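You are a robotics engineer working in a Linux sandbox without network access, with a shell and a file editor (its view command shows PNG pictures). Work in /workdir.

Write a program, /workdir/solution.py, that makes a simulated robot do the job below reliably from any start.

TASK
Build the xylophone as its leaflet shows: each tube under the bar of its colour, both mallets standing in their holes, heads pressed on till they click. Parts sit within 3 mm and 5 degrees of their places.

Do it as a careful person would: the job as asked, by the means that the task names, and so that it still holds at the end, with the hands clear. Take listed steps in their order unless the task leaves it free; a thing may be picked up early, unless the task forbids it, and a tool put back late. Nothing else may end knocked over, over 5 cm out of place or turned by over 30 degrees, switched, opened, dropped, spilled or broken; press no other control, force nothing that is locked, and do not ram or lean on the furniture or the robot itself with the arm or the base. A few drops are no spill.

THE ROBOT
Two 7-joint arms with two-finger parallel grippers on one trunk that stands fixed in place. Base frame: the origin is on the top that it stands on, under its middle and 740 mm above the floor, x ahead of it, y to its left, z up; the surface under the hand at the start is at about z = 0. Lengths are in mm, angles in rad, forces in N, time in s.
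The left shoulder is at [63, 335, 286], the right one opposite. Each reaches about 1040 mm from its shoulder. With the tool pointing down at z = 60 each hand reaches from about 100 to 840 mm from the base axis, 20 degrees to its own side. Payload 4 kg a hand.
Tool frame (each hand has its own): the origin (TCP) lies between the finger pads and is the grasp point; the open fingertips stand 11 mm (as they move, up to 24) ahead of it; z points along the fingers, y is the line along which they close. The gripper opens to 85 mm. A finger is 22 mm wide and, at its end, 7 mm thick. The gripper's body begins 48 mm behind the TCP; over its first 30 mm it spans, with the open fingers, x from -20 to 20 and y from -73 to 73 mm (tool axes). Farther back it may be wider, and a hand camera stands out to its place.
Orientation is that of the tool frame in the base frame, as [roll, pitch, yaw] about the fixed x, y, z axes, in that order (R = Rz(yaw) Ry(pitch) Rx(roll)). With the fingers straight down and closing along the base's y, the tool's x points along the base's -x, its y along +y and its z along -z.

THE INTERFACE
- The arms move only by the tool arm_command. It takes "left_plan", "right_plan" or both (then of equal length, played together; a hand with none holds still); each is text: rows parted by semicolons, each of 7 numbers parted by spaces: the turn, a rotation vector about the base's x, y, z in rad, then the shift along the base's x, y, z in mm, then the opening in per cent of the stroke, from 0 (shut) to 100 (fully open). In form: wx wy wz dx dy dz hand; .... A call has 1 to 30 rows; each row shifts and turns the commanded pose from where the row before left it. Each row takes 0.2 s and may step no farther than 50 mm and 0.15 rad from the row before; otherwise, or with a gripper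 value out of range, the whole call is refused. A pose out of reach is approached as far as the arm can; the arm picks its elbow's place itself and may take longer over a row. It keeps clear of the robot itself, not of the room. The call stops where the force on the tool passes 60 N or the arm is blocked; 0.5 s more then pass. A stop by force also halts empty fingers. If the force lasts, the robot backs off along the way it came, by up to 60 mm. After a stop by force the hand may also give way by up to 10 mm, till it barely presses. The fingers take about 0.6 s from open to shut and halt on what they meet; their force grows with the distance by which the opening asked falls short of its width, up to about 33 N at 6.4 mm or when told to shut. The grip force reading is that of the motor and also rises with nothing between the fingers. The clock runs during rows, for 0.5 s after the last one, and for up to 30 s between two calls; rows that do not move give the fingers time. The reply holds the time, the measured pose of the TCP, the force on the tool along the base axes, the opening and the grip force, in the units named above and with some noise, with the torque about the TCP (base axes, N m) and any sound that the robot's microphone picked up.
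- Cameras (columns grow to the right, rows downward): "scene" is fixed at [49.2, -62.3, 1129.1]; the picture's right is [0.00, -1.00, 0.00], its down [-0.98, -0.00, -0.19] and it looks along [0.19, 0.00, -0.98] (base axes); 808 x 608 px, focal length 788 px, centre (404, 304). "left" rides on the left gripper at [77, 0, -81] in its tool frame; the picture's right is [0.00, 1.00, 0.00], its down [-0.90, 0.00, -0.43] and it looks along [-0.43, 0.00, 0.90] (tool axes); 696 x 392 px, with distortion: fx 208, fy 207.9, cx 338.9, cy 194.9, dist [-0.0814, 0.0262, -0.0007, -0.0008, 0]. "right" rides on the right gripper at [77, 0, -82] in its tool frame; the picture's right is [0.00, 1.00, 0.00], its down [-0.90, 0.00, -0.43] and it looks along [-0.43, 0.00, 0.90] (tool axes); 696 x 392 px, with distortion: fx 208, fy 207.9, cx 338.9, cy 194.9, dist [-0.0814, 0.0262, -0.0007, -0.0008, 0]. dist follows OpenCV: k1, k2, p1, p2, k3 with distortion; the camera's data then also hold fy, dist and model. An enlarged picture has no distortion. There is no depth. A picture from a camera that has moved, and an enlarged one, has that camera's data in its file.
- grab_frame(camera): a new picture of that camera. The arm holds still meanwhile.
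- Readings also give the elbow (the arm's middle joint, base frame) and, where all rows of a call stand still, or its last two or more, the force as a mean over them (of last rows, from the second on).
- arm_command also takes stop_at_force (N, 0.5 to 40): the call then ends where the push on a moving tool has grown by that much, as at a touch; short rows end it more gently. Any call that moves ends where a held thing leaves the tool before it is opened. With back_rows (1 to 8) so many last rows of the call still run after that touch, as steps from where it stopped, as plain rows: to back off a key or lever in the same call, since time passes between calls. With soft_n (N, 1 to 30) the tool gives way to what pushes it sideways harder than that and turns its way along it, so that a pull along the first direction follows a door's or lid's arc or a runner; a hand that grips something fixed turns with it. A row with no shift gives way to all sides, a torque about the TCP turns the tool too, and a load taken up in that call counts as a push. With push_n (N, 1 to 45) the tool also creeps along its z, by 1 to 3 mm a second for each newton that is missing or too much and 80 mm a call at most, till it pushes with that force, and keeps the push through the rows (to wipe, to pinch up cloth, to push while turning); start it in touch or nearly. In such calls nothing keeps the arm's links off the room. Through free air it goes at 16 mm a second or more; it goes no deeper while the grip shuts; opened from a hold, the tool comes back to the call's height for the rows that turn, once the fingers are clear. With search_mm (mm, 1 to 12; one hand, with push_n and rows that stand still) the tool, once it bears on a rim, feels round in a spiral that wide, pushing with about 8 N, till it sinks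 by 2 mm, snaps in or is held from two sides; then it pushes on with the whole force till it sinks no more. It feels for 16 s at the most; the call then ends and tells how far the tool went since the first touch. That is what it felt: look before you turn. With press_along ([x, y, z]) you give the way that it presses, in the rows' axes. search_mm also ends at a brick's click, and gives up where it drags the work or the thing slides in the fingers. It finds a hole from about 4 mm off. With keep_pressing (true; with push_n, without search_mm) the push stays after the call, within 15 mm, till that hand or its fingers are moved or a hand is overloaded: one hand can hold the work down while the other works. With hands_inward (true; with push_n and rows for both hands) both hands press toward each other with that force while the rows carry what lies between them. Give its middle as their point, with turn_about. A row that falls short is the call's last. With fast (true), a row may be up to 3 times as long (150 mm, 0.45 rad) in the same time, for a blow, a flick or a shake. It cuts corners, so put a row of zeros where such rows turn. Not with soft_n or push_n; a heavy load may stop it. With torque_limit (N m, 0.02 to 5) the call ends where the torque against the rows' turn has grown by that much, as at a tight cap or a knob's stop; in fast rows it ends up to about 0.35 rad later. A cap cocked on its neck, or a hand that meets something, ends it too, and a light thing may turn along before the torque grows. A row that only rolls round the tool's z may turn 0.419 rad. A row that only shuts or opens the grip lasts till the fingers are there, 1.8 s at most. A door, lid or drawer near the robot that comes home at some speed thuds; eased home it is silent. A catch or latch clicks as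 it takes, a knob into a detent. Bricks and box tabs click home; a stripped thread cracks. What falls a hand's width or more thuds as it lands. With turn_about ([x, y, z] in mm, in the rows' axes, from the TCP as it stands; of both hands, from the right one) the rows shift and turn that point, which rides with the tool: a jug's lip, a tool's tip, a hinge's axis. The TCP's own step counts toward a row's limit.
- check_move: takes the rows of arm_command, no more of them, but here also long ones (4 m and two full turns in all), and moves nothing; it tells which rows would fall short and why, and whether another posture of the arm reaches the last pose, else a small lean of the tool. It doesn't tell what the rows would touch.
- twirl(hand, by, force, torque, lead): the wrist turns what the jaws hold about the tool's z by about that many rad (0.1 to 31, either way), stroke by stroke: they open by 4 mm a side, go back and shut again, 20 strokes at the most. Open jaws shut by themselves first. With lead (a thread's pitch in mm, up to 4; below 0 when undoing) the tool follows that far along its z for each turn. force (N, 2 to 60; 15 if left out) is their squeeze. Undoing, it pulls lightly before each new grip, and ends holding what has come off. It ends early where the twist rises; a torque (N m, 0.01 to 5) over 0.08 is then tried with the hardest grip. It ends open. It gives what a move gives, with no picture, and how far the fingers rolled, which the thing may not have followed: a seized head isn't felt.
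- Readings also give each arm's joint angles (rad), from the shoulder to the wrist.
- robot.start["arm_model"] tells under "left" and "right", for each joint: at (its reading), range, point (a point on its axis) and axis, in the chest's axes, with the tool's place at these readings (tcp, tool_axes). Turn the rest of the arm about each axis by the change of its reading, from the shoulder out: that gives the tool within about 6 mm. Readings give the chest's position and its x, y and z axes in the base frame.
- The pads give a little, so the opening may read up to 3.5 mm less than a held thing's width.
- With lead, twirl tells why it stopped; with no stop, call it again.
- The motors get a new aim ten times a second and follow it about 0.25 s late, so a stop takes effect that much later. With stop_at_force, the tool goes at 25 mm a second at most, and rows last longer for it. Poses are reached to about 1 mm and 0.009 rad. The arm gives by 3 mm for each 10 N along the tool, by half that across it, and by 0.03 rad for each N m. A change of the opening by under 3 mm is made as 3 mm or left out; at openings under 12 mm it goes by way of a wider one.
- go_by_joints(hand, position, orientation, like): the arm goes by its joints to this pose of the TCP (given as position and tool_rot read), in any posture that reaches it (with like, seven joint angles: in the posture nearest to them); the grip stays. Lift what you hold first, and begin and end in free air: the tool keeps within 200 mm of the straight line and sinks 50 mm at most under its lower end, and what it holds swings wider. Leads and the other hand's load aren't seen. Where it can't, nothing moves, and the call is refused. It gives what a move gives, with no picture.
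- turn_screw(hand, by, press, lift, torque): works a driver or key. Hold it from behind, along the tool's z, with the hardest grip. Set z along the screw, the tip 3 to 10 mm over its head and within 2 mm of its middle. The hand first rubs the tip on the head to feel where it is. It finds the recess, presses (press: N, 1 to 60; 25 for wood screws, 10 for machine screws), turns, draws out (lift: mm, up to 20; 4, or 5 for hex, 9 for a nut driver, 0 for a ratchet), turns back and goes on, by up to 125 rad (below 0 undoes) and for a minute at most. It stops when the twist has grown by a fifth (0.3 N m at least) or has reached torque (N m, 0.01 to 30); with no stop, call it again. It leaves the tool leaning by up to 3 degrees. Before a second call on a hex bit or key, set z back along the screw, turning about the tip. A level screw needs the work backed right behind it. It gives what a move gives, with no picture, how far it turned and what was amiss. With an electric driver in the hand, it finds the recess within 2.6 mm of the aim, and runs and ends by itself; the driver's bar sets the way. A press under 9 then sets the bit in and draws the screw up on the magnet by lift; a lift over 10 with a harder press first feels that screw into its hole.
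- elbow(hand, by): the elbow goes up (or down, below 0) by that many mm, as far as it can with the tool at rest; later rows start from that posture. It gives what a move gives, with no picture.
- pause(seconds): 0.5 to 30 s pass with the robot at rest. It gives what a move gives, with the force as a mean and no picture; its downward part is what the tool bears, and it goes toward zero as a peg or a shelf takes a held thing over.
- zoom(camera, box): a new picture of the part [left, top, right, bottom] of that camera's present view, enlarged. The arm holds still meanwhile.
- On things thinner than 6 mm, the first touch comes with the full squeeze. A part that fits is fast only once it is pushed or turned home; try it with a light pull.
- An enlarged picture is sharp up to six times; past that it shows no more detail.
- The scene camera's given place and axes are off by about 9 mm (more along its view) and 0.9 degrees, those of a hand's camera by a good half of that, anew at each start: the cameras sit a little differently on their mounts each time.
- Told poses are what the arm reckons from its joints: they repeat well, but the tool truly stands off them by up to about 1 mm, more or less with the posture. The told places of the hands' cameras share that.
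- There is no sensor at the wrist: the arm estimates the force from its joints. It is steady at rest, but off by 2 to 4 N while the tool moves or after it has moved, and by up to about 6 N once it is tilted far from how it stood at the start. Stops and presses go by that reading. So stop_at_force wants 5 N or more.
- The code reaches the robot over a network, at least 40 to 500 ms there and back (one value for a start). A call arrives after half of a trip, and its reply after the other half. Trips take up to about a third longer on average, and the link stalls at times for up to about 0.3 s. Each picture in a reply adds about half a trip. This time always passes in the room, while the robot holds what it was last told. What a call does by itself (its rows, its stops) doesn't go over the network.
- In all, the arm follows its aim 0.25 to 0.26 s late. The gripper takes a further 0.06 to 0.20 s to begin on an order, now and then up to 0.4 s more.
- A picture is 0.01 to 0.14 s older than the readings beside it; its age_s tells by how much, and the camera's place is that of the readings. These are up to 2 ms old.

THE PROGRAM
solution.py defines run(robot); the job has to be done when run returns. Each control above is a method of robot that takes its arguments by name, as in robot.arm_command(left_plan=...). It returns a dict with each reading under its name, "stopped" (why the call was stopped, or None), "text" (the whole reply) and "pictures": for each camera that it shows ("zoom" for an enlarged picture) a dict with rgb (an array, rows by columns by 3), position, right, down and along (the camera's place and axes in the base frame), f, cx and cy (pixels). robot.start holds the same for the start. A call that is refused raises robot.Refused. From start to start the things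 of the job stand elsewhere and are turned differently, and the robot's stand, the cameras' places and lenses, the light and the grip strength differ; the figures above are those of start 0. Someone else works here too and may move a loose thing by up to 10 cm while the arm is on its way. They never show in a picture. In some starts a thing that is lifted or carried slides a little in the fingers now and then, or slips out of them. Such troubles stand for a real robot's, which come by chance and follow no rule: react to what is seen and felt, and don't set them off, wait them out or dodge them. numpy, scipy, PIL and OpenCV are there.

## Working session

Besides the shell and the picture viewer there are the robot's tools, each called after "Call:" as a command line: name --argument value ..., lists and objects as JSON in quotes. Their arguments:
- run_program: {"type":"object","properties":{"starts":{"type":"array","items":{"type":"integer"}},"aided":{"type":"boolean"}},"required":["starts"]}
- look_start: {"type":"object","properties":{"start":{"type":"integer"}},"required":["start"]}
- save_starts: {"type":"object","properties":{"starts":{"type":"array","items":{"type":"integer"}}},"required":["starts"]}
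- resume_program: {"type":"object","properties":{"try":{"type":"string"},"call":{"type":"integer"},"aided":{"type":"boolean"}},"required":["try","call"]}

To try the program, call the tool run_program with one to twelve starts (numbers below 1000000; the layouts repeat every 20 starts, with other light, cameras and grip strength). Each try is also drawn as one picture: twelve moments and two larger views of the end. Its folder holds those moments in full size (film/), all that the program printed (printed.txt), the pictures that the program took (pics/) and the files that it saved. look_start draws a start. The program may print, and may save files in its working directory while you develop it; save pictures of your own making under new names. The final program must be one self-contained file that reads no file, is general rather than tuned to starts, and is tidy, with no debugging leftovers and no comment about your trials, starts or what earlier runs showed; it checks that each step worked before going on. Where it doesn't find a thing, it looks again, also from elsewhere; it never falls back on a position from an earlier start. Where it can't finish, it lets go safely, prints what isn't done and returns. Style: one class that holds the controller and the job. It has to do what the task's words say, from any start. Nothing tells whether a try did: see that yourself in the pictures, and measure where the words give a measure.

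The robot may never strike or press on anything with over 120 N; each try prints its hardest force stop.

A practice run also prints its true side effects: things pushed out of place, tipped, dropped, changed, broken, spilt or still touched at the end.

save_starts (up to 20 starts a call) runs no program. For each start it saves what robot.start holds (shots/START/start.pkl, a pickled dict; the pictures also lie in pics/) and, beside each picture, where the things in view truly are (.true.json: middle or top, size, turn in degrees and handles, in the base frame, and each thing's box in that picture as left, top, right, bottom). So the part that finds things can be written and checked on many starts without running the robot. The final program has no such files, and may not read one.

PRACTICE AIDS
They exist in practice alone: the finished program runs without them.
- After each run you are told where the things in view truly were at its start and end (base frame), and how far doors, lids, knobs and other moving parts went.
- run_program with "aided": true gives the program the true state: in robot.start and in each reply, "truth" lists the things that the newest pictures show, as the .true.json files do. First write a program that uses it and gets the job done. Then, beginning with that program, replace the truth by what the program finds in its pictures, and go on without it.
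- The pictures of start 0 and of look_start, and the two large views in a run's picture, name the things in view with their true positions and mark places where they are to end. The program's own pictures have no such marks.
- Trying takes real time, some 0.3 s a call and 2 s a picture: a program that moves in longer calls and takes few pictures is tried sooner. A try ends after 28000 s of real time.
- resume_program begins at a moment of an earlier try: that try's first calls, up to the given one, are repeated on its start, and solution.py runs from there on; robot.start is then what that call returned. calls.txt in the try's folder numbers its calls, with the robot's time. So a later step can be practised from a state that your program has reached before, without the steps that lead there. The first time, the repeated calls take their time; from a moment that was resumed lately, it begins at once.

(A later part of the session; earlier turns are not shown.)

```bash
cd /workdir && cat src/a_geometry.py src/b_models.py src/d_map.py
```

```text
"""Builds the xylophone of the leaflet: tubes, bars, mallet sticks, mallet heads.

Every thing is a model of convex solids and flat circles. The same models serve to find
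the things in the hand cameras' pictures, to measure a part between the fingers, and to
draw the height map on which grips and ways are checked. Lengths are in mm, angles in
rad, and a pose is a 4 x 4 matrix.
"""
from functools import lru_cache
from itertools import chain, product
from types import SimpleNamespace as Record

import cv2
import numpy as np
from scipy.linalg import block_diag
from scipy.ndimage import map_coordinates, maximum_filter1d, uniform_filter
from scipy.optimize import least_squares
from scipy.spatial import ConvexHull
from scipy.spatial.transform import Rotation

DEG = np.pi / 180
UP = np.array([0.0, 0.0, 1.0])
HANDS = ("left", "right")


# ---------------------------------------------------------------- geometry

def pose(position=(0, 0, 0), turn=(0, 0, 0)):
    result = np.eye(4)
    result[:3, :3] = cv2.Rodrigues(np.array(turn, float))[0]
    result[:3, 3] = position
    return result


def pose_from_axes(position, x, y, z):
    result = pose(position)
    result[:3, :3] = Rotation.from_matrix(np.column_stack([x, y, z])).as_matrix()
    return result


def inverse(frame):
    return np.linalg.inv(frame)


def apply(frame, points):
    return np.asarray(points, float) @ frame[:3, :3].T + frame[:3, 3]


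def raised(frame, height):
    return pose(height * UP) @ frame


def difference(start, end):
    """The turn and the shift, in base axes, that lead from one pose to another."""
    turn = Rotation.from_matrix(end[:3, :3] @ start[:3, :3].T).as_rotvec()
    return np.r_[turn, end[:3, 3] - start[:3, 3]]


def alike(first, second, shift, turn=0.3):
    step = difference(first, second)
    return np.linalg.norm(step[:3]) < turn and np.linalg.norm(step[3:]) < shift


def nudged(frame, step, pivot=None):
    """The pose turned about a pivot (by default its origin) and shifted, in base axes."""
    pivot = frame[:3, 3] if pivot is None else pivot
    return pose(pivot + step[3:], step[:3]) @ pose(-pivot) @ frame


def unit(vector):
    return vector / np.linalg.norm(vector, axis=-1, keepdims=True)


def downward(position, yaw, pitch=0.0):
    """A tool pose with the fingers down and the camera on the side given by yaw."""
    return pose(position, yaw * UP) @ pose(turn=(np.pi, 0, 0)) @ pose(turn=(0, pitch, 0))


def circle(radius, centre=(0, 0, 0), count=48):
    angles = np.linspace(0, 2 * np.pi, count, endpoint=False)
    return radius * np.column_stack([np.cos(angles), np.sin(angles), 0 * angles]) + centre


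def lathe(*profile, count=48):
    return np.vstack([circle(radius, (0, 0, z), count) for radius, z in profile])


def block(xs, ys, zs):
    return np.array(list(product(xs, ys, zs)), float)


def prism(xs, corners):
    return np.array([(x, y, z) for x in xs for y, z in corners], float)


def skin(solids, spacing):
    """Points spread over the surface of convex solids."""
    points = []
    for solid in solids:
        for a, b, c in solid[ConvexHull(solid).simplices]:
            count = int(np.linalg.norm([a - b, b - c, c - a], axis=1).max() / spacing) + 1
            i, j = np.triu_indices(count + 1)
            points.append(a + np.outer(i, b - a) / count + np.outer(j - i, c - a) / count)
    points = np.vstack(points)
    corners = np.vstack(solids)
    kept = np.unique(np.round(points / (0.6 * spacing)), axis=0, return_index=True)[1]
    return np.vstack([points[kept], corners])


# ---------------------------------------------------------------- the hand and the arm

STROKE = 85.0
PAD_HALF_WIDTH = 11.0


def finger_tip(gap):
    """How far the fingertips stand ahead of the TCP at an opening."""
    return np.sqrt(57.5 ** 2 - (gap / 2 - 5.5) ** 2) - 33.0


@lru_cache(maxsize=None)
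def finger_solids(gap):
    y, tip = gap / 2, finger_tip(gap)
    knuckle = -88 + 0.3 * (STROKE - gap)
    side = [
        block((-11, 11), (y, y + 7.5), (tip - 38, tip)),
        prism((-9, 9), [(y + 5, tip - 5), (y + 12.5, tip - 6), (y + 32, tip - 47),
                        (y + 2, tip - 47)]),
        prism((-15, 15), [(y + 21, tip - 45), (y + 33, tip - 48), (69, knuckle),
                          (64, knuckle - 8), (30, -88)]),
        prism((-20, 20), [(y + 1, tip - 38), (y + 14, tip - 40), (20, -80), (6, -78)]),
    ]
    return side + [solid * (1, -1, 1) for solid in side]


HAND_BODY = [
    prism((-20, 20), [(-22, -47), (22, -47), (43, -78), (-43, -78), (38, -95), (-38, -95)]),
    lathe((30, -84), (40, -96), (42, -240), (56, -265), (56, -360), count=12),
    block((-59, -30), (-19, 19), (-118, -75)),
    prism((-17, 17), [(60, -87), (84, -75), (101, -106), (77, -119), (35, -126), (35, -112)]
          )[:, [1, 0, 2]],
    block((25, 73), (-47, 47), (-168, -134)),
]
BODY_POINTS = skin(HAND_BODY, 9)


@lru_cache(maxsize=None)
def finger_points(gap):
    return skin(finger_solids(gap), 5)


def hand_points(gap):
    return np.vstack([finger_points(gap), BODY_POINTS])


def read_arm(start, hand):
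    """The arm's joints in the base frame, from the model that the robot gives."""
    model = start["arm_model"][hand]
    chest = pose_from_axes(start["chest position"], *start["chest axes"])
    return Record(at=np.array(model["at"]), range=np.array(model["range"]),
                  points=apply(chest, model["point"]),
                  axes=unit(np.array(model["axis"]) @ chest[:3, :3].T),
                  tool=chest @ pose_from_axes(model["tcp"], *model["tool_axes"]))


def forward(arm, angles):
    """The tool's pose, and each joint's point and axis, at these joint angles."""
    link, points, axes = np.eye(4), [], []
    for point, axis, angle in zip(arm.points, arm.axes, angles - arm.at):
        points.append(apply(link, point))
        axes.append(link[:3, :3] @ axis)
        joint = pose(point, angle * axis)
        joint[:3, 3] -= joint[:3, :3] @ point
        link = link @ joint
    return link @ arm.tool, np.array(points), np.array(axes)


def posture(arm, target):
    """Joint angles that reach a pose with the elbow up and clear of the other arm, or None."""
    wrist = apply(target, (0, 0, -310)) - arm.points[1]
    from_other = apply(target, [(0, 0, -310), (0, 0, -150)])[:, :2] - arm.points[1, :2] * (1, -1)
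    if not 265 < np.linalg.norm(wrist) < 722 or np.linalg.norm(from_other, axis=1).min() < 215:
        return None
    heading = np.arctan2(wrist[1], wrist[0]) * arm.axes[0, 2]
    free = [0, 1, 3, 4, 5, 6]
    for swivel in (0, 0.5, -0.5, 1, -1):
        angles = np.array([heading + swivel, 0.4, swivel, 1.6, 0, 1.1, 0])
        for _ in range(25):
            tool, points, axes = forward(arm, angles)
            error = difference(tool, target) / (1, 1, 1, 300, 300, 300)
            if np.abs(error).max() < 2e-3:
                break
            slopes = np.hstack([axes, np.cross(axes, tool[:3, 3] - points) / 300])[free]
            step = np.linalg.solve(slopes @ slopes.T + 2e-3 * np.eye(6), slopes @ error)
            angles[free] += step * min(1, 0.8 / np.abs(step).max())
        else:
            continue
        if np.cos(angles[4]) < -0.5:
            angles[4:] = angles[4] + np.pi, -angles[5], angles[6] + np.pi
        angles = (angles + np.pi) % (2 * np.pi) - np.pi
        spare = np.minimum(angles - arm.range[:, 0], arm.range[:, 1] - angles)
        if (spare > (0.2, 0.1, 0.1, 0.04, 0.2, 0.06, 0.15)).all() and points[3, 2] > 340:
            return angles
    return None




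# ---------------------------------------------------------------- the things

NOTES = ("red", "orange", "yellow", "green", "blue")
TUBE_HEIGHTS = (75, 66, 58, 48, 42)
BAR_LENGTHS = (190, 179, 168, 157, 146)
RING_PLACES = (105, 63, 21, -21, -63)
MALLET_HOLES = ((32, -115), (-32, -115))
PIN_SHARE = 0.276
PLATE_TOP, RAIL_TOP, PIN_TOP = 76.0, 94.0, 113.0
COLLAR, BAR_THICKNESS, HEAD_HEIGHT = 12.0, 12.0, 23.0
STICK_LENGTH, HANDLE_LENGTH = 170.0, 70.0
HOLE_DEPTH, SOCKET_DEPTH = 45.0, 13.5


def solid(points, colour=None):
    return Record(points=points, colour=colour)


def mark(points, colour=None, outside=False):
    """A level outline, anticlockwise from above, and the colour that it bounds."""
    return Record(points=points, colour=colour, outside=outside)


def tube_model(colour, height):
    neck = height - COLLAR
    return Record(
        kind="tube", colour=colour, height=height, width=30.0,
        feet=[(0, 0, 0)], entry=4.0, drops=(0, 4, 9, 15),
        solids=[solid(lathe((13.9, neck), (14.7, neck + 1), (14.7, height - 1), (13.9, height))),
                solid(lathe((10.8, 0), (12.3, 2), (12.3, neck)))],
        marks=[mark(circle(10.9, (0, 0, height)), "dark")])


def bar_model(colour, length):
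    top = BAR_THICKNESS
    holes = [(side * PIN_SHARE * length, 0, top) for side in (-1, 1)]
    return Record(
        kind="bar", colour=colour, length=length, width=28.0,
        feet=holes, entry=2.2, drops=(0, 3, 6),
        solids=[solid(block((-length / 2, length / 2), (-14, 14), (0, top)), "rosewood")],
        marks=[mark(circle(8, (0, 0, top)), colour)] + [mark(circle(2.8, hole)) for hole in holes])


def stick_model():
    end = STICK_LENGTH
    return Record(
        kind="stick", colour="black", length=end, width=7.0,
        feet=[(0, 0, 0)], entry=4.0, drops=(0, 8),
        solids=[solid(lathe((4, 0), (5.35, 2), (5.35, HANDLE_LENGTH)), "black"),
                solid(lathe((3.25, HANDLE_LENGTH), (3.25, end - 2), (2.3, end)))],
        marks=[])


def head_model():
    top = HEAD_HEIGHT
    return Record(
        kind="head", colour="white", height=top, width=25.0,
        feet=[(0, 0, 0)], entry=3.0, drops=(0,),
        solids=[solid(lathe((11, 0), (12.5, 2), (12.5, top - 3), (10, top)))],
        marks=[mark(circle(11.8, (0, 0, top - 1)), "white")])


def frame_model():
    solids = [solid(block((-65, 65), (-135, 135), (0, PLATE_TOP)), "beech")]
    marks = [mark(circle(6.25, (x, y, PLATE_TOP)), "dark") for x, y in MALLET_HOLES]
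    for colour, y in zip(NOTES, RING_PLACES):
        marks += [mark(circle(19, (0, y, PLATE_TOP)), colour),
                  mark(circle(14.66, (0, y, PLATE_TOP)), colour, outside=True)]
    for side in (-1, 1):
        pins = np.array([(side * PIN_SHARE * length, y, 0)
                         for length, y in zip(BAR_LENGTHS, RING_PLACES)])
        along = unit(pins[0] - pins[-1])
        across = 5.5 * np.cross(along, UP)
        first, last = pins[0] + 20 * along, pins[-1] - 20 * along
        strip = np.array([first + across, first - across, last - across, last + across])
        marks.append(mark(strip + RAIL_TOP * UP, "black"))
        solids.append(solid(np.vstack([strip + PLATE_TOP * UP, strip + RAIL_TOP * UP])))
        solids += [solid(lathe((2.5, RAIL_TOP), (2.5, PIN_TOP), count=8) + pin) for pin in pins]
    return Record(kind="frame", solids=solids, marks=marks)


def rest_model():
    beams = [solid(block((x - 5, x + 5), (-42, 42), (0, 21))) for x in (-52, 52)]
    return Record(kind="rest", solids=[solid(block((-60, 60), (-42, 42), (0, 5)))] + beams)


def leaflet_model():
    """The leaning sheet, with its origin in the middle of its foot."""
    sheet = np.array([(x, y, z) for x, z in ((0, 2), (193, 265)) for y in (-210, 210)], float)
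    return Record(kind="leaflet", solids=[solid(sheet, "white")], marks=[])


FRAME, REST, LEAFLET = frame_model(), rest_model(), leaflet_model()
LEAFLET_STEPS = [block((x, 200), (-210, 210), (0, 1.37 * (x + 8))) for x in range(0, 193, 8)]


def kit():
    """The parts in the leaflet's order, each with its seat and how deep it goes in there."""
    def part(name, model, seat, depth, base=None):
        return Record(name=name, model=model, seat=pose(seat), depth=depth, base=base, pose=None,
                      last_seen=None, seated=False, failures=[], setbacks=0)

    tubes = [part(f"{colour} tube", tube_model(colour, height), (0, y, PLATE_TOP + COLLAR - height), height - COLLAR)
             for colour, height, y in zip(NOTES, TUBE_HEIGHTS, RING_PLACES)]
    bars = [part(f"{colour} bar", bar_model(colour, length), (0, y, RAIL_TOP), PIN_TOP - RAIL_TOP)
            for colour, length, y in zip(NOTES, BAR_LENGTHS, RING_PLACES)]
    stick, head = stick_model(), head_model()
    sticks = [part(f"{order} stick", stick, (x, y, PLATE_TOP - HOLE_DEPTH), HOLE_DEPTH)
              for order, (x, y) in zip(("first", "second"), MALLET_HOLES)]
    heads = [part(base.name.replace("stick", "head"), head,
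                  apply(base.seat, (0, 0, STICK_LENGTH - SOCKET_DEPTH)), SOCKET_DEPTH, base)
             for base in sticks]
    return tubes[::-1], bars, sticks, heads


def frame_under(bars):
    """The frame as it looks with these bars on it: their dots show instead of the rings."""
    dots = [mark(apply(bar.seat, bar.model.marks[0].points), bar.model.colour) for bar in bars]
    rest = [part for part in FRAME.marks if all(part.colour != dot.colour for dot in dots)]
    return Record(kind="frame", solids=FRAME.solids, marks=dots + rest)


def placed_solids(model, placed):
    return [apply(placed, part.points) for part in model.solids]


def middle_of(model, placed):
    """The middle of a part's first solid."""
    return apply(placed, model.solids[0].points.mean(axis=0))


# ---------------------------------------------------------------- the height map

MAP_CORNER = np.array([-350.0, -1200.0])
MAP_SHAPE = (2200, 1400)


def height_map(solids, margin=0):
    """The height of the highest solid over each square millimetre, widened by a margin."""
    heights = np.zeros(MAP_SHAPE, np.float32)
    for points in sorted(solids, key=lambda points: points[:, 2].max()):
        hull = cv2.convexHull(np.round(points[:, :2] - MAP_CORNER).astype(np.int32))
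        top = float(points[:, 2].max())
        cv2.fillConvexPoly(heights, hull, top)
        if margin:
            cv2.polylines(heights, [hull], True, top, 2 * margin)
    return heights


def height_under(heights, points):
    cells = np.round(points[..., :2] - MAP_CORNER).astype(int)
    return heights[cells[..., 1].clip(0, MAP_SHAPE[0] - 1), cells[..., 0].clip(0, MAP_SHAPE[1] - 1)]


def headroom(heights, points):
    return float((points[:, 2] - height_under(heights, points)).min())


def in_sight(heights, points, eye):
    rays = points[:, None] + unit(eye - points)[:, None] * np.geomspace(4, 220, 64)[:, None]
    return (rays[..., 2] > height_under(heights, rays) - 1).all(axis=1)
```

```bash
cd /workdir && cat src/c_vision.py src/d_search.py
```

```text
# ---------------------------------------------------------------- pictures

TABLE_TINT = (0.13, 0.25)

# Each colour is a region in r = log(R/G), y = log(G/B) and the log of the relative
# brightness v; its terms are all positive inside the region.
COLOUR_RULES = {
    "red": lambda r, y, v: (r - 0.45, 0.1 + 0.35 * r - y, y + 0.2),
    "orange": lambda r, y, v: (r - 0.42, r - 0.22 - 0.4 * y, y - 0.1 - 0.35 * r),
    "yellow": lambda r, y, v: (y - 0.35 - r, r + 0.1, y - 0.52),
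    "green": lambda r, y, v: (-0.1 - r, y),
    "blue": lambda r, y, v: (0.1 - r, -0.22 - y),
    "rosewood": lambda r, y, v: (r - y + 0.02, r - 0.06, y + 0.25, (0.1 - v) / 3),
    "beech": lambda r, y, v: (r - 0.23, y - 0.6 * r, 0.35 + r - y),
    "black": lambda r, y, v: (0.14 - r + 0.3 * np.maximum(-v - 0.8, 0), r + 0.3,
                              0.16 - y + 0.3 * np.maximum(-v - 0.8, 0), y + 0.35, (-0.3 - v) / 3),
    "white": lambda r, y, v: (0.2 - 0.5 * r - y, 0.16 - r, r + 0.15, y + 0.2, (v + 0.8) / 3),
}


def tints(image):
    logs = np.log(cv2.GaussianBlur(image, (0, 0), 1.0) + 6)
    return logs[..., 0] - logs[..., 1], logs[..., 1] - logs[..., 2], logs.mean(axis=2)


def colour_cast(views):
    """How far a camera shifts the tints, judged by the commonest one: the table's."""
    samples = np.hstack([np.reshape(tints(view.image[::4, ::4])[:2], (2, -1)) for view in views]).T
    mode = np.median(samples, axis=0)
    for radius in (0.15, 0.1, 0.06, 0.06):
        mode = np.median(samples[np.linalg.norm(samples - mode, axis=1) < radius], axis=0)
    return mode - TABLE_TINT


def make_view(picture, lens, gap):
    """A picture with its camera's corrected pose and a mask of what the fingers leave free."""
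    told = pose_from_axes(picture["position"], picture["right"], picture["down"], picture["along"])
    view = Record(image=cv2.GaussianBlur(picture["rgb"].astype(np.float32), (0, 0), 0.7),
                  told=told, camera=told @ lens.correction, tool=told @ inverse(lens.mount),
                  focal=picture["f"], middle=np.array([picture["cx"], picture["cy"]]) - 0.5,
                  lens=lens, likeness={})
    view.free = np.zeros(view.image.shape[:2], np.float32)
    view.free[3:-3, 3:-3] = 1
    return masked(view, [apply(view.tool, points) for points in finger_solids(round(gap)) + HAND_BODY[:1]])


def masked(view, solids):
    """The view without what these solids hide."""
    free = view.free.copy()
    for points in solids:
        hull = cv2.convexHull(project(view, points).astype(np.int32))
        cv2.fillConvexPoly(free, hull, 0)
        cv2.polylines(free, [hull], True, 0, int(view.focal / 40))
    return Record(**{**vars(view), "free": free})


def project(view, points):
    seen = (points - view.camera[:3, 3]) @ view.camera[:3, :3]
    return view.focal * seen[..., :2] / np.maximum(seen[..., 2:], 5) + view.middle


def on_level(view, pixels, height):
    """Where the rays through these pixels meet a level plane."""
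    rays = np.insert((pixels - view.middle) / view.focal, 2, 1, axis=-1) @ view.camera[:3, :3].T
    eye = view.camera[:3, 3]
    return eye + rays * (height - eye[2]) / np.minimum(rays[..., 2:], -0.05)


def sample(image, pixels):
    if not pixels.size:
        return np.zeros(pixels.shape[:-1] + image.shape[2:])
    grid = np.atleast_3d(pixels.T).T.astype(np.float32) if pixels.ndim == 2 else pixels
    values = cv2.remap(image, grid.astype(np.float32), None, cv2.INTER_LINEAR)
    return values.reshape(pixels.shape[:-1] + image.shape[2:])


def likeness(view, colour):
    """For each pixel, from 0 to 1, how well it has a colour."""
    if colour not in view.likeness:
        r, y, v = tints(view.image)
        v = v - np.percentile(v[::4, ::4], 65)
        if colour == "dark":
            values = -v / 1.4
        else:
            terms = COLOUR_RULES[colour](r - view.lens.cast[0], y - view.lens.cast[1], v)
            values = 0.5 + 0.5 * np.tanh(np.min(terms, axis=0) / 0.07)
        view.likeness[colour] = values.astype(np.float32)
    return view.likeness[colour]


def facing(view, placed, flat):
    """Whether a mark is turned far enough toward the camera to show its colour."""
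    return unit(view.camera[:3, 3] - apply(placed, flat.points.mean(axis=0))) @ placed[:3, 2] > 0.25


def contour(view, model, placed, heights=None):
    """Points on the model's edges that a view should show, with outward normals in pixels."""
    drawn = [part for part in model.solids if model.kind != "frame" or part.colour]
    shapes = [project(view, apply(placed, part.points)).astype(np.float32) for part in drawn]
    orders = [cv2.convexHull(shape, returnPoints=False).ravel() for shape in shapes]
    loops = [(part.points[order], part.colour, 1, part) for part, order in zip(drawn, orders)]
    for part in model.marks:
        if facing(view, placed, part):
            loops.append((part.points, part.colour, 1 if part.outside else -1, None))
    found = []
    for loop, (corners, colour, sense, owner) in enumerate(loops):
        corners = np.vstack([corners, corners[:1]])
        steps = np.diff(project(view, apply(placed, corners)), axis=0)
        run = np.r_[0, np.cumsum(np.linalg.norm(steps, axis=1) + 1e-6)]
        count = int(np.clip(run[-1] / 6, 12, 160))
        at = np.interp((np.arange(count) + 0.5) * run[-1] / count, run, np.arange(len(run)))
        edge = at.astype(int)
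        points = corners[edge] + (at - edge)[:, None] * (corners[edge + 1] - corners[edge])
        pixels = project(view, apply(placed, points))
        kept = np.ones(count, bool)
        for part, shape, order in zip(drawn, shapes, orders):
            if owner is not None and part is not owner:
                kept &= ~within(shape[order], pixels)
        normals = sense * unit(steps[edge][:, ::-1] * (1, -1) + 1e-9)
        weights = np.full(count, (0.5 if not colour else 1 if owner else 1.5) / np.sqrt(count))
        columns = points, pixels, normals, np.full(count, colour or ""), weights, np.full(count, loop)
        found.append([column[kept] for column in columns])
    points, pixels, normals, colours, weights, loops = map(np.concatenate, zip(*found))
    shown = sample(view.free, pixels) > 0.99
    if heights is not None:
        shown &= in_sight(heights, apply(placed, points), view.camera[:3, 3])
    return Record(points=points[shown], pixels=pixels[shown], normals=normals[shown],
                  colours=colours[shown], weights=weights[shown], loops=loops[shown],
                  share=weights[shown].sum() / weights.sum())


def within(polygon, pixels):
    sides = np.roll(polygon, -1, axis=0) - polygon
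    offsets = pixels[:, None] - polygon
    left = sides[:, 0] * offsets[..., 1] - sides[:, 1] * offsets[..., 0]
    return (left > -1.5 * np.linalg.norm(sides, axis=1)).all(axis=1)


def across(edges, offsets):
    return edges.pixels[:, None] + edges.normals[:, None] * np.asarray(offsets)[:, None]


def colour_profiles(view, edges, offsets):
    """For each edge point, the likeness of its own colour along its normal."""
    lines = across(edges, offsets)
    profiles = np.zeros(lines.shape[:2])
    for colour in set(edges.colours) - {""}:
        own = edges.colours == colour
        profiles[own] = sample(likeness(view, colour), lines[own])
    return profiles


def find_edges(view, edges, reach, by_colour=False, by_contrast=True):
    """For each edge point, the offset in pixels of the picture's edge, and its strength."""
    offsets = np.linspace(-reach, reach, 2 * int(max(reach / 1.2, 6)) + 1)
    inner, outer = (sample(view.image, across(edges, offsets + side)) for side in (-1, 1))
    steps = np.linalg.norm(inner - outer, axis=2) / (np.linalg.norm(inner + outer, axis=2) + 150)
    steps *= 33 * by_contrast
    if by_colour:
        inner, outer = (colour_profiles(view, edges, offsets + side) for side in (-2, 2))
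        steps = np.where(edges.colours[:, None] == "", steps, 2 * (inner - outer))
    steps *= sample(view.free, across(edges, offsets))
    best = np.argmax(steps * np.exp(-0.5 * (offsets / reach) ** 2), axis=1).clip(1, len(offsets) - 2)
    before, peak, after = (steps[np.arange(len(best)), best + k] for k in (-1, 0, 1))
    bend = np.minimum(before - 2 * peak + after, -1e-6)
    gaps = offsets[best] + np.clip(0.5 * (before - after) / bend, -1, 1) * (offsets[1] - offsets[0])
    return gaps, np.clip(peak - 0.25, 0, 1) * (np.abs(gaps) < 0.95 * reach)


def fit(views, model, guess, spread, reach, heights=None, axes=None):
    """The pose at which a model's edges lie on those of the pictures.

    The guess may be off by `spread`: three turns and three shifts in the frame `axes`.
    Edges are sought up to `reach` mm from it, first by colour and at last by contrast.
    """
    axes = pose(guess[:3, 3]) if axes is None else axes
    spread, state = np.asarray(spread, float), np.zeros(6)
    rest = inverse(axes) @ guess
    scales = [view.focal / np.linalg.norm(guess[:3, 3] - view.camera[:3, 3]) for view in views]
    stages = [reach, reach, reach / 2, reach / 4, 0, 0]
    for stage in stages:
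        placed = axes @ pose(state[3:], state[:3]) @ rest
        slopes, swells, gaps, weights = [], [], [], []
        for view, scale in zip(views, scales):
            edges = contour(view, model, placed, heights)
            if len(edges.points) < 8:
                continue
            width = max(stage * scale, 4) if stage else max(0.8 * scale, 3)
            gap, strength = find_edges(view, edges, width, by_colour=stage > 0, by_contrast=stage < 3)
            moved = [project(view, apply(axes @ pose(s[3:], s[:3]) @ rest, edges.points))
                     for s in state + 1e-4 * np.eye(6)]
            slopes.append(((moved - edges.pixels) * edges.normals).sum(axis=2).T / 1e-4 / width)
            swells.append((edges.loops[:, None] == np.unique(edges.loops)) * (0.5 + 0.15 * scale) / width)
            gaps.append(gap / width)
            weights.append(strength)
        if not gaps:
            break
        slopes = np.hstack([np.vstack(slopes) * spread, block_diag(*swells)])
        gaps, weights, step = np.hstack(gaps), np.hstack(weights), np.zeros(slopes.shape[1])
        pull = np.r_[state / spread, step[6:]]
        for tolerance in (1, 0.5, 0.3, 0.2):
            trust = 3 * weights / (1 + ((gaps - slopes @ step) / tolerance) ** 2)
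            step = np.linalg.solve((slopes.T * trust) @ slopes + np.eye(len(step)),
                                   (slopes.T * trust) @ gaps - pull)
        state = state + step[:6] * spread
    return axes @ pose(state[3:], state[:3]) @ rest


def agreement(view, model, placed, heights=None):
    """How well a picture bears out a pose (0 to 1), and what share of the edges it can show."""
    edges = contour(view, model, placed, heights)
    if len(edges.points) < 12:
        return 0.0, 0.0
    depth = max(2.5, 1.2 * view.focal / np.linalg.norm(placed[:3, 3] - view.camera[:3, 3]))
    inside, outside = colour_profiles(view, edges, (-depth, depth)).T
    gap, strength = find_edges(view, edges, depth + 1)
    sharp = strength * (np.abs(gap) < 0.7 * depth)
    step = np.clip((inside - outside) / 0.45, -1, 1)
    support = np.where(edges.colours == "", sharp, 0.6 * step + 0.4 * sharp * (step > -0.2))
    return float(np.average(support, weights=edges.weights)), edges.share


# ---------------------------------------------------------------- finding things

LEVEL = (1e-4, 1e-4, 0.3, 25, 25, 0.2)
CELL = 5.0


def blobs(view, colour, area, height):
    """The middles, on a level plane, of the patches of a colour whose area is in a range."""
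    middles = []
    for threshold in (0.4, 0.85):
        mask = ((likeness(view, colour) > threshold) & (view.free > 0)).astype(np.uint8)
        _, _, sizes, pixels = cv2.connectedComponentsWithStats(mask)
        for size, pixel in zip(sizes[1:, cv2.CC_STAT_AREA], pixels[1:]):
            middle = on_level(view, pixel, height)
            depth = (middle - view.camera[:3, 3]) @ view.camera[:3, 2]
            if (area[0] < size * (depth / view.focal) ** 2 < area[1]
                    and all(np.linalg.norm(middle - other) > 5 for other in middles)):
                middles.append(middle)
    return middles


def frame_guesses(view):
    """Frame poses at which two coloured patches are rings, or the dots of bars over them."""
    for height in (PLATE_TOP, RAIL_TOP + BAR_THICKNESS):
        patches = [(place, middle) for colour, place in zip(NOTES, RING_PLACES)
                   for middle in blobs(view, colour, (70, 1100), height)]
        for (first, start), (second, end) in product(patches, patches):
            if first > second + 50 and abs(np.linalg.norm(start - end) / (first - second) - 1) < 0.08:
                along = unit(start - end)
                yield pose_from_axes((start - first * along) * (1, 1, 0), np.cross(along, UP), along, UP)


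def resting(model):
    """How a part is laid out: the pose that has a patch of it over the origin, and that patch."""
    def way(point, height, turn, colour, area, spread=LEVEL):
        return Record(pose=pose(height * UP, turn) @ pose(-np.array(point, float)), height=height,
                      colour=colour, area=area, spread=spread)

    if model.kind == "bar":
        return way((0, 0, BAR_THICKNESS), BAR_THICKNESS, (0, 0, 0), model.colour, (60, 400))
    if model.kind == "stick":
        return way((0, 0, HANDLE_LENGTH / 2), 19, (0, 90 * DEG, 0), "black", (350, 1400))
    colour, least = ("dark", 80) if model.kind == "tube" else ("white", 200)
    return way((0, 0, model.height), model.height, (0, 0, 0), colour, (least, 900),
               (1e-4, 1e-4, 1e-4, 25, 25, 0.2))


def at_rest(model, placed):
    """Whether a part is as it was laid out, rather than as it may be after a fall."""
    usual = resting(model).pose
    slopes = np.arccos(np.clip([placed[2, 2], usual[2, 2]], -1, 1))
    heights = [middle_of(model, frame)[2] for frame in (placed, usual)]
    return np.ptp(slopes) < 0.05 and np.ptp(heights) < 3.5


def core(piece):
    """Points well inside a solid or a mark."""
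    middle = piece.points.mean(axis=0)
    points = piece.points[::1 + len(piece.points) // 24]
    return np.vstack([middle + share * (points - middle) for share in (0.3, 0.55, 0.8)])


def fill(view, colour, points, weights=1.0):
    """How little a picture lacks a colour at a set of points, or at each of several sets."""
    pixels = project(view, points)
    weights = weights * sample(view.free, pixels)
    lack = (1 - sample(likeness(view, colour), pixels)) * weights
    return 1 - lack.sum(axis=-1) / (weights.sum(axis=-1) + 0.1)


def cover(view, model, placed, heights=None):
    """How well a part's main solid and its coloured marks are filled with their colours."""
    shown = [flat for flat in model.marks if flat.colour == model.colour and facing(view, placed, flat)]
    fills = []
    for piece in [model.solids[0], *shown]:
        points = apply(placed, core(piece))
        weights = 1.0 if heights is None else in_sight(heights, points, view.camera[:3, 3])
        fills.append(fill(view, piece.colour or model.colour, points, weights))
    return float(min(fills))


def support(views, model, placed, heights):
    """How well pictures bear out a part's edges and colours, and what share of it they can show."""
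    scores, shares = np.transpose([agreement(view, model, placed, heights) for view in views])
    covers = np.array([cover(view, model, placed, heights) for view in views])
    return np.average(scores * np.minimum(1, covers / 0.65), weights=shares + 1e-6), shares.max()


def sightings(view, model, heights):
    """The poses at which a picture may show a part at rest, each with its support."""
    way, found = resting(model), []
    for middle in blobs(view, way.colour, way.area, way.height):
        if not in_sight(heights, middle[None], view.camera[:3, 3])[0]:
            continue
        yaws = np.arange(0, 180, 7.5) * DEG if way.spread[2] > 0.01 else (0,)
        best = max((pose(middle * (1, 1, 0), yaw * UP) for yaw in yaws),
                   key=lambda option: cover(view, model, option @ way.pose))
        if cover(view, model, best @ way.pose) < 0.3:
            continue
        for turn in (0, np.pi) if model.kind == "stick" else (0,):
            placed = fit([view], model, best @ pose(turn=turn * UP) @ way.pose, way.spread, 10,
                         heights, pose(middle))
            found.append((*support([view], model, placed, heights), placed))
    return found


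def evidence(views, colours, points, known, heights):
    """How many pictures show a colour at each point that the known solids do not account for,
    less those that lack it there."""
    shown, votes = [], np.zeros(points.shape[:-1])
    for view in views:
        like = np.max([likeness(view, colour) for colour in colours], axis=0)
        worth = np.where(like > 0.4, masked(view, known).free, -1) * view.free
        shown.append(sample(worth, project(view, points)))
    some = np.max(shown, axis=0) > 0
    for view, worth in zip(views, shown):
        worth[some] *= in_sight(heights, points[some], view.camera[:3, 3])
        votes += worth
    return votes


def rods(votes, points, length):
    """Poses whose x axis, over a length, runs through the cells of a grid that have most votes."""
    cloud = points[votes > 1.5]
    if len(cloud) < 20:
        return []
    generator = np.random.default_rng(0)
    middles, others = cloud[generator.integers(len(cloud), size=(2, 40000))]
    spans = np.linalg.norm(others - middles, axis=1)
    near = (spans > 0.25 * length) & (spans < length)
    axes = unit(others[near] - middles[near])
    middles = middles[near] + axes * generator.uniform(0, 0.6 * length, (len(axes), 1))
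    line = middles[:, None] + axes[:, None] * np.linspace(-0.47, 0.47, 20)[:, None] * length
    cells = np.moveaxis(line - points[0, 0, 0], -1, 0) / CELL
    sums = map_coordinates(uniform_filter(votes, 3), cells, order=1, cval=-1).mean(axis=1)
    found = []
    while len(found) < 5 and sums.max(initial=0) > 0.3:
        best = np.argmax(sums)
        side = unit(np.cross(UP, axes[best]) + 1e-6)
        found.append(pose_from_axes(middles[best], axes[best], side, np.cross(axes[best], side)))
        sums[(np.linalg.norm(middles - middles[best], axis=1) < 15) & (np.abs(axes @ axes[best]) > 0.985)] = 0
    return found


def tumbles(views, model, spot, known, heights):
    """The poses near a spot at which pictures from several sides may show a part that has fallen."""
    body = model.solids[0 if model.kind != "tube" else 1]
    colours = {model.colour, body.colour or model.colour}
    grid = np.mgrid[-220:220:CELL, -220:220:CELL, CELL / 2:170:CELL]
    points = np.moveaxis(grid, 0, -1) + spot * (1, 1, 0)
    votes = evidence(views, colours, points.reshape(-1, *points.shape[2:]), known, heights)
    if model.kind == "bar":
        turns = [(roll * DEG, 0, 0) for roll in range(0, 360, 45)]
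    else:
        turns = [(0, side * 90 * DEG, 0) for side in (-1, 1)]
    shell = skin([piece.points for piece in model.solids], 6)
    found = []
    for rod in rods(votes.reshape(points.shape[:-1]), points, np.ptp(body.points, axis=0).max()):
        for turn in turns:
            placed = rod @ pose(turn=turn) @ pose(-body.points.mean(axis=0))
            for reach in (12, 4):
                placed = fit(views, model, placed, (0.04, 0.15, 0.15, 12, 8, 8), reach, heights, rod)
            score, share = support(views, model, placed, heights)
            fresh = evidence(views, colours, apply(placed, core(body))[None], known, heights).mean()
            afloat = max(abs(headroom(heights, apply(placed, shell))) - 4, 0)
            if score > 0.4 and share > 0.4 and fresh > 0.3:
                dotted = model.kind == "bar" and any(facing(view, placed, model.marks[0]) for view in views)
                found.append((score + 0.2 * dotted - min(0.015 * afloat, 0.15), placed))
    return found


def on_table(model, placed):
    """A measured pose, set on the table if it all but touches it."""
    lowest = np.vstack(placed_solids(model, placed))[:, 2].min()
    return raised(placed, -lowest) if lowest < 3 else placed
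```

```bash
cd /workdir && cat src/e_paths.py; cat ed.py sm.sh lg.sh t24.py
```

```text
# ---------------------------------------------------------------- ways

def tilt_and_spin(tool):
    """A tool pose's orientation as a spin about the vertical, followed by a tilt."""
    axis = np.cross(-UP, tool[:3, 2])
    tilt = axis / np.sinc(np.arccos(np.clip(-tool[2, 2], -1, 1)) / np.pi)
    upright = pose(turn=-tilt) @ tool
    return tilt, np.arctan2(upright[1, 0], upright[0, 0])


def sweep(shoulder, start, end, wrist_turn):
    """Poses from start to end that keep off the shoulder, the last joint turning as given."""
    wrists = [apply(tool, (0, 0, -150)) - shoulder for tool in (start, end)]
    (first_tilt, first_spin), (last_tilt, last_spin) = tilt_and_spin(start), tilt_and_spin(end)
    swing = np.linalg.norm([*(last_tilt - first_tilt), wrist_turn])
    count = int(min(max(np.linalg.norm(wrists[1] - wrists[0]) / 40, swing / 0.26), 24)) + 1
    line = np.linspace(*wrists, count + 1)
    radii = np.linalg.norm(line[:, :2], axis=1, keepdims=True)
    line[:, :2] *= np.maximum(1, min(radii[0], radii[-1], 320) / radii)
    headings = np.unwrap(np.arctan2(line[:, 1], line[:, 0]))
    twist = last_spin - first_spin - (headings[-1] - headings[0])
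    twist -= 2 * np.pi * np.round((twist + wrist_turn) / (2 * np.pi))
    spins = first_spin + headings - headings[0] + np.linspace(0, twist, count + 1)
    tilts = np.linspace(first_tilt, last_tilt, count + 1)
    return [pose(shoulder + wrist, tilt) @ downward((0, 0, 0), spin) @ pose((0, 0, 150))
            for wrist, tilt, spin in zip(line, tilts, spins)]


def plan_rows(poses, gap, stride=46.0, turn=0.14):
    """The rows of an arm plan that leads through these poses in steps no longer than given."""
    rows = []
    for start, end in zip(poses, poses[1:]):
        step = difference(start, end)
        count = int(max(np.linalg.norm(step[:3]) / turn, np.linalg.norm(step[3:]) / stride)) + 1
        numbers = np.r_[step / count, np.clip(100 * gap / STROKE, 0, 100)]
        rows += [" ".join(f"{number:.5f}" for number in numbers)] * count
    return rows


def zoom_box(lens, tool, points):
    """The box in a hand camera's picture that holds these points."""
    seen = apply(inverse(tool @ lens.mount @ lens.correction), points)
    slopes = seen[:, :2] / np.maximum(seen[:, 2:], 0.5 * np.linalg.norm(seen, axis=1)[:, None])
    squares = (slopes ** 2).sum(axis=1, keepdims=True)
    pixels = lens.middle + lens.focal * slopes * (1 + lens.bend[0] * squares
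                                                  + lens.bend[1] * squares ** 2)
    low, high = pixels.min(axis=0), pixels.max(axis=0)
    half = lens.size / 2 * np.clip(((high - low) / lens.size).max(), 0.18, 0.6)
    middle = np.clip((low + high) / 2, half + 2, lens.size - half - 2)
    return np.r_[middle - half, middle + half].astype(int).tolist()


def read_lens(picture, tool):
    camera = pose_from_axes(*(picture[key] for key in ("position", "right", "down", "along")))
    return Record(mount=inverse(tool) @ camera, correction=np.eye(4), cast=(0, 0), sure=False,
                  focal=picture["f"], middle=np.array([picture["cx"], picture["cy"]]),
                  bend=picture["dist"], size=np.array(picture["rgb"].shape[1::-1]))


def mount_correction(views, frames):
    """The camera's offset on its mount that makes one level frame of those seen in the views."""
    points = np.vstack([part.points[::6] for part in FRAME.marks])
    targets = [project(view, apply(frame, points)) for view, frame in zip(views, frames)]
    shown = [sample(view.free, pixels) > 0.5 for view, pixels in zip(views, targets)]

    def errors(state):
        world = apply(pose((*state[6:8], 0), state[8] * UP) @ levelled(frames[0]), points)
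        gaps = []
        for view, target, kept in zip(views, targets, shown):
            trial = Record(camera=view.told @ pose(state[3:6], state[:3]), focal=view.focal,
                           middle=view.middle)
            scale = np.linalg.norm(world.mean(axis=0) - view.told[:3, 3]) / view.focal
            gaps.append((project(trial, world) - target)[kept].ravel() * scale / np.sqrt(kept.sum()))
        return np.r_[np.concatenate(gaps), 10 * state[:3], 0.02 * state[3:6]]

    result = least_squares(errors, np.zeros(9), x_scale="jac")
    return pose(result.x[3:6], result.x[:3]), np.sqrt(2 * result.cost / len(views))


def levelled(frame):
    return pose(frame[:3, 3] * (1, 1, 0), np.arctan2(frame[1, 0], frame[0, 0]) * UP)


# ---------------------------------------------------------------- grips

MARGINS = (0, 2, 5, 9)  # room round other things, and what a grip costs that leaves less
CROWDING_COSTS = (np.inf, 7.0, 1.5, 0.5)


def grip_at(point, bite, pitch, width, cost):
    """A grip whose fingertips reach past a point of the part by the bite."""
    tool = downward(point, 0, pitch * DEG) @ pose((0, 0, bite - finger_tip(width)))
    return Record(pose=tool, width=width, cost=cost)


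def bar_grips(model):
    """The ways to hold a bar, from each of its four long faces."""
    end, found = model.length / 2 - 12, []
    for quarter, x, pitch in product(range(4), (0, 30, -30, 55, -55, end, -end),
                                     (0, -20, 20, -40, 40, -55, 55)):
        width, height = (model.width, BAR_THICKNESS)[::(-1) ** quarter]
        z = height / 2 - 9 + 6 * np.cos(pitch * DEG) + PAD_HALF_WIDTH * abs(np.sin(pitch * DEG))
        cost = abs(x) / 70 + (abs(pitch) + max(pitch, 0)) / 50 + 1.5 * (pitch > 20)
        grip = grip_at((x, 0, z), 6, pitch, width, cost)
        grip.pose = pose(BAR_THICKNESS / 2 * UP, (quarter * 90 * DEG, 0, 0)) @ grip.pose
        found.append(grip)
    return found


def grips(model):
    """The ways to hold a part, best first: the tool's pose in the part's frame, width and cost."""
    if model.kind == "bar":
        found = bar_grips(model)
    elif model.kind == "stick":
        found = [grip_at(z * UP, 5, pitch, model.width, abs(z - 105) / 30 + abs(pitch + 45) / 20)
                 for z in (105, 95, 115) for pitch in (-45, -55, -35, -65, -75, -90)]
        found.append(grip_at(90 * UP, 2.5, -90, model.width, 3))
    else:
        bite = 7.0 if model.kind == "tube" else 9.0
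        found = [grip_at((model.height - 5) * UP, bite, pitch, model.width,
                         abs(pitch) / 40 + max(pitch, 0) / 20)
                 for pitch in (0, -12, 12, -25, 25, -40, 40, -55)]
        found.append(grip_at((model.height - 8) * UP, 4, -55, model.width, 2))
    return sorted(found, key=lambda grip: grip.cost)


def tipped(model):
    """Poses from which a bar that is let go falls flat, dot up, and those in which it stays over."""
    end, side = model.length / 2, model.width / 2
    ways = [((-end, 0, 0), (0, -slope, 0)) for slope in (45, 55, 65)]
    ways += [((0, -side, 0), (45, 0, 0)), ((0, 0, 0), (90, 0, 0)), ((0, 0, 0), (180, 0, 0))]
    return [on_table(model, pose(edge, np.multiply(turn, DEG)) @ pose(np.negative(edge)))
            for edge, turn in ways]


def spins(model):
    """The turns about its own z axis that leave a part as it is."""
    return [pose(turn=angle * DEG * UP) for angle in range(0, 360, 180 if model.kind == "bar" else 15)]


def crowding(maps, tool, gaps):
    """What it costs to have the hand at a pose, by how near it comes to other things."""
    points = apply(tool, np.vstack([hand_points(round(gaps[0]))]
                                   + [finger_points(round(gap)) for gap in gaps[1:]]))
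    points[:, 2] -= 0.06 * np.maximum(np.linalg.norm(points - tool[:3, 3], axis=1) - 35, 0)
    for heights, cost in zip(maps, CROWDING_COSTS):
        if headroom(heights, points) < 0.8:
            return cost
    return 0.0


def strain(arm, tool):
    """What it costs an arm to have its tool at a pose, by its reach and the turn of its wrist."""
    x, y, z = apply(tool, (0, 0, -310)) - arm.points[1]
    twist = np.angle(np.exp(1j * (tilt_and_spin(tool)[1] - np.arctan2(y, x))))
    reach = np.linalg.norm((x, y, z))
    return 0.08 * twist ** 2 + (max(reach - 600, 360 - reach, 0) / 100) ** 2


def mistrust(part, tool):
    """What a tool pose costs for being like those with which the work on a part went wrong."""
    return 2.5 * sum(alike(tool, failure.tool, 25) for failure in part.failures)


def cheapest(arm, options, height):
    """Of the options for a tool pose, the cheapest that the arm reaches, also higher up."""
    costs = [option.cost + strain(arm, option.tool) for option in options]
    for index in np.argsort(costs)[:14]:
        tool = options[index].tool
        if np.isfinite(costs[index]) and all(
                posture(arm, raised(tool, lift)) is not None for lift in (0, height)):
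            return Record(**{**vars(options[index]), "cost": costs[index]})
    return None


def centred(model, grip):
    """A grip as it is once the closing pads have squared the part up between them."""
    part = inverse(grip)
    if model.kind == "bar":
        wrong = max(part[:3, 1], part[:3, 2], key=lambda side: abs(side[1]))
        right = np.array([0, np.sign(wrong[1]), 0])
    else:
        wrong, right = part[:3, 2], unit(part[:3, 2] * (1, 0, 1))
    axis = part[:3, 0 if model.kind == "bar" else 2]
    middle = middle_of(model, part)
    held = middle + axis * ((18 * UP - middle) @ axis)
    return inverse(nudged(part, np.r_[np.cross(wrong, right), 0, -held[1], 0], held))
def sub(f,a,b):
    s=open(f).read();assert a in s,(f,a);open(f,'w').write(s.replace(a,b,1))
def between(f,a,b,new):
    s=open(f).read();i=s.index(a);j=s.index(b,i) if b else len(s);open(f,'w').write(s[:i]+new+s[j:])
G,M,C,H,S,P,J=['src/'+n+'.py' for n in 'a_geometry b_models c_vision d_map d_search e_paths f_job'.split()]
#!/bin/bash
# sm.sh batch : summary
for d in runs/$1_start*; do echo "== $d $(tail -1 $d/log.txt | cut -c1-60)"; grep -h "!!" $d/log.txt | awk '{t=$1; $1="";$2="";$3=""; if($0!=p) print "  ",t,$0; p=$0}' | cut -c1-150 | head -${2:-12}
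awk '/> insert/{printf "%s%s:",substr($4,1,1),substr($5,1,1)} /> enter/{split($8,a,"|"); z=a[1]; f=1} f&&/stop_at_force/{s=$0; sub(/.*0} \[/,"",s); split(s,b,"[],[]"); if($0~/stopped/) printf "%.1f! ", b[3]-z; else printf ". "; f=0} /> press/{p=1} p&&/heard: snap/{s=$0; sub(/.*force.: /,"",s); sub(/}.*/,"",s); printf "snap%s ",s; p=0} END{print ""}' $d/log.txt; done
#!/bin/bash
# lg.sh run_dir pattern lines
awk -v p="$2" '$0~p{f=1} f' runs/*$1/log.txt | grep -v "> feel\|< feel\|> settle\|> find_parts\|> plan\|> take\|> install\|!! install\|!! take" | sed 's/  */ /g; s/, / /g' | cut -c1-${4:-200} | head -${3:-50}
# offline: plans for fallen bars
from rv import *
import re
def f(p): t,s=tilt_and_spin(p);return '%s spin %.0f tilt %.0f'%(p[:3,3].round(),s/DEG,np.linalg.norm(t)/DEG)
cases={'183':('yellow',(325,-413,108),0,0,90),'193':('orange',(345,75,108),0,0,90),'185':('yellow',(377,-10,100),0,0,180),'187':('orange',(222,-17,60),174,37,180),'181':None,'195':None,'190':None}
for n in sys.argv[1:]:
    j=snap('016_start'+n,1e9);j.stick_places=[];j.held=None;c=cases[n];a,b=pickle.load(open(run_dir('016_start'+n)+'/truth.pkl','rb'))
    for p in j.parts: p.failures=[]
    if c:
        p=[q for q in j.steps[1] if q.model.colour==c[0]][0];p.pose=pose(c[1],c[2]*DEG*UP)@pose(turn=(0,c[3]*DEG,0))@pose(turn=(c[4]*DEG,0,0))@pose(-6*UP);p.last_seen=np.array(c[1])
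    t0=time.time();w=j.due();print('==',n,[p.name for p in w])
    for p in w:
        t0=time.time();pl=j.plan(p)
        print('  ',p.name,pl and (pl.hand,round(pl.cost,1),f(pl.take.tool),pl.take.width,'->',f(pl.leave.tool),'goal up %.2f'%pl.leave.goal[2,2]),'%.0fs'%(time.time()-t0))
        if not pl:
            t0=time.time();d=j.plan_drag(p);print('     drag',d and (d.hand,round(d.cost,1),f(d.tool),d.shift.round()),'%.0fs'%(time.time()-t0))
```

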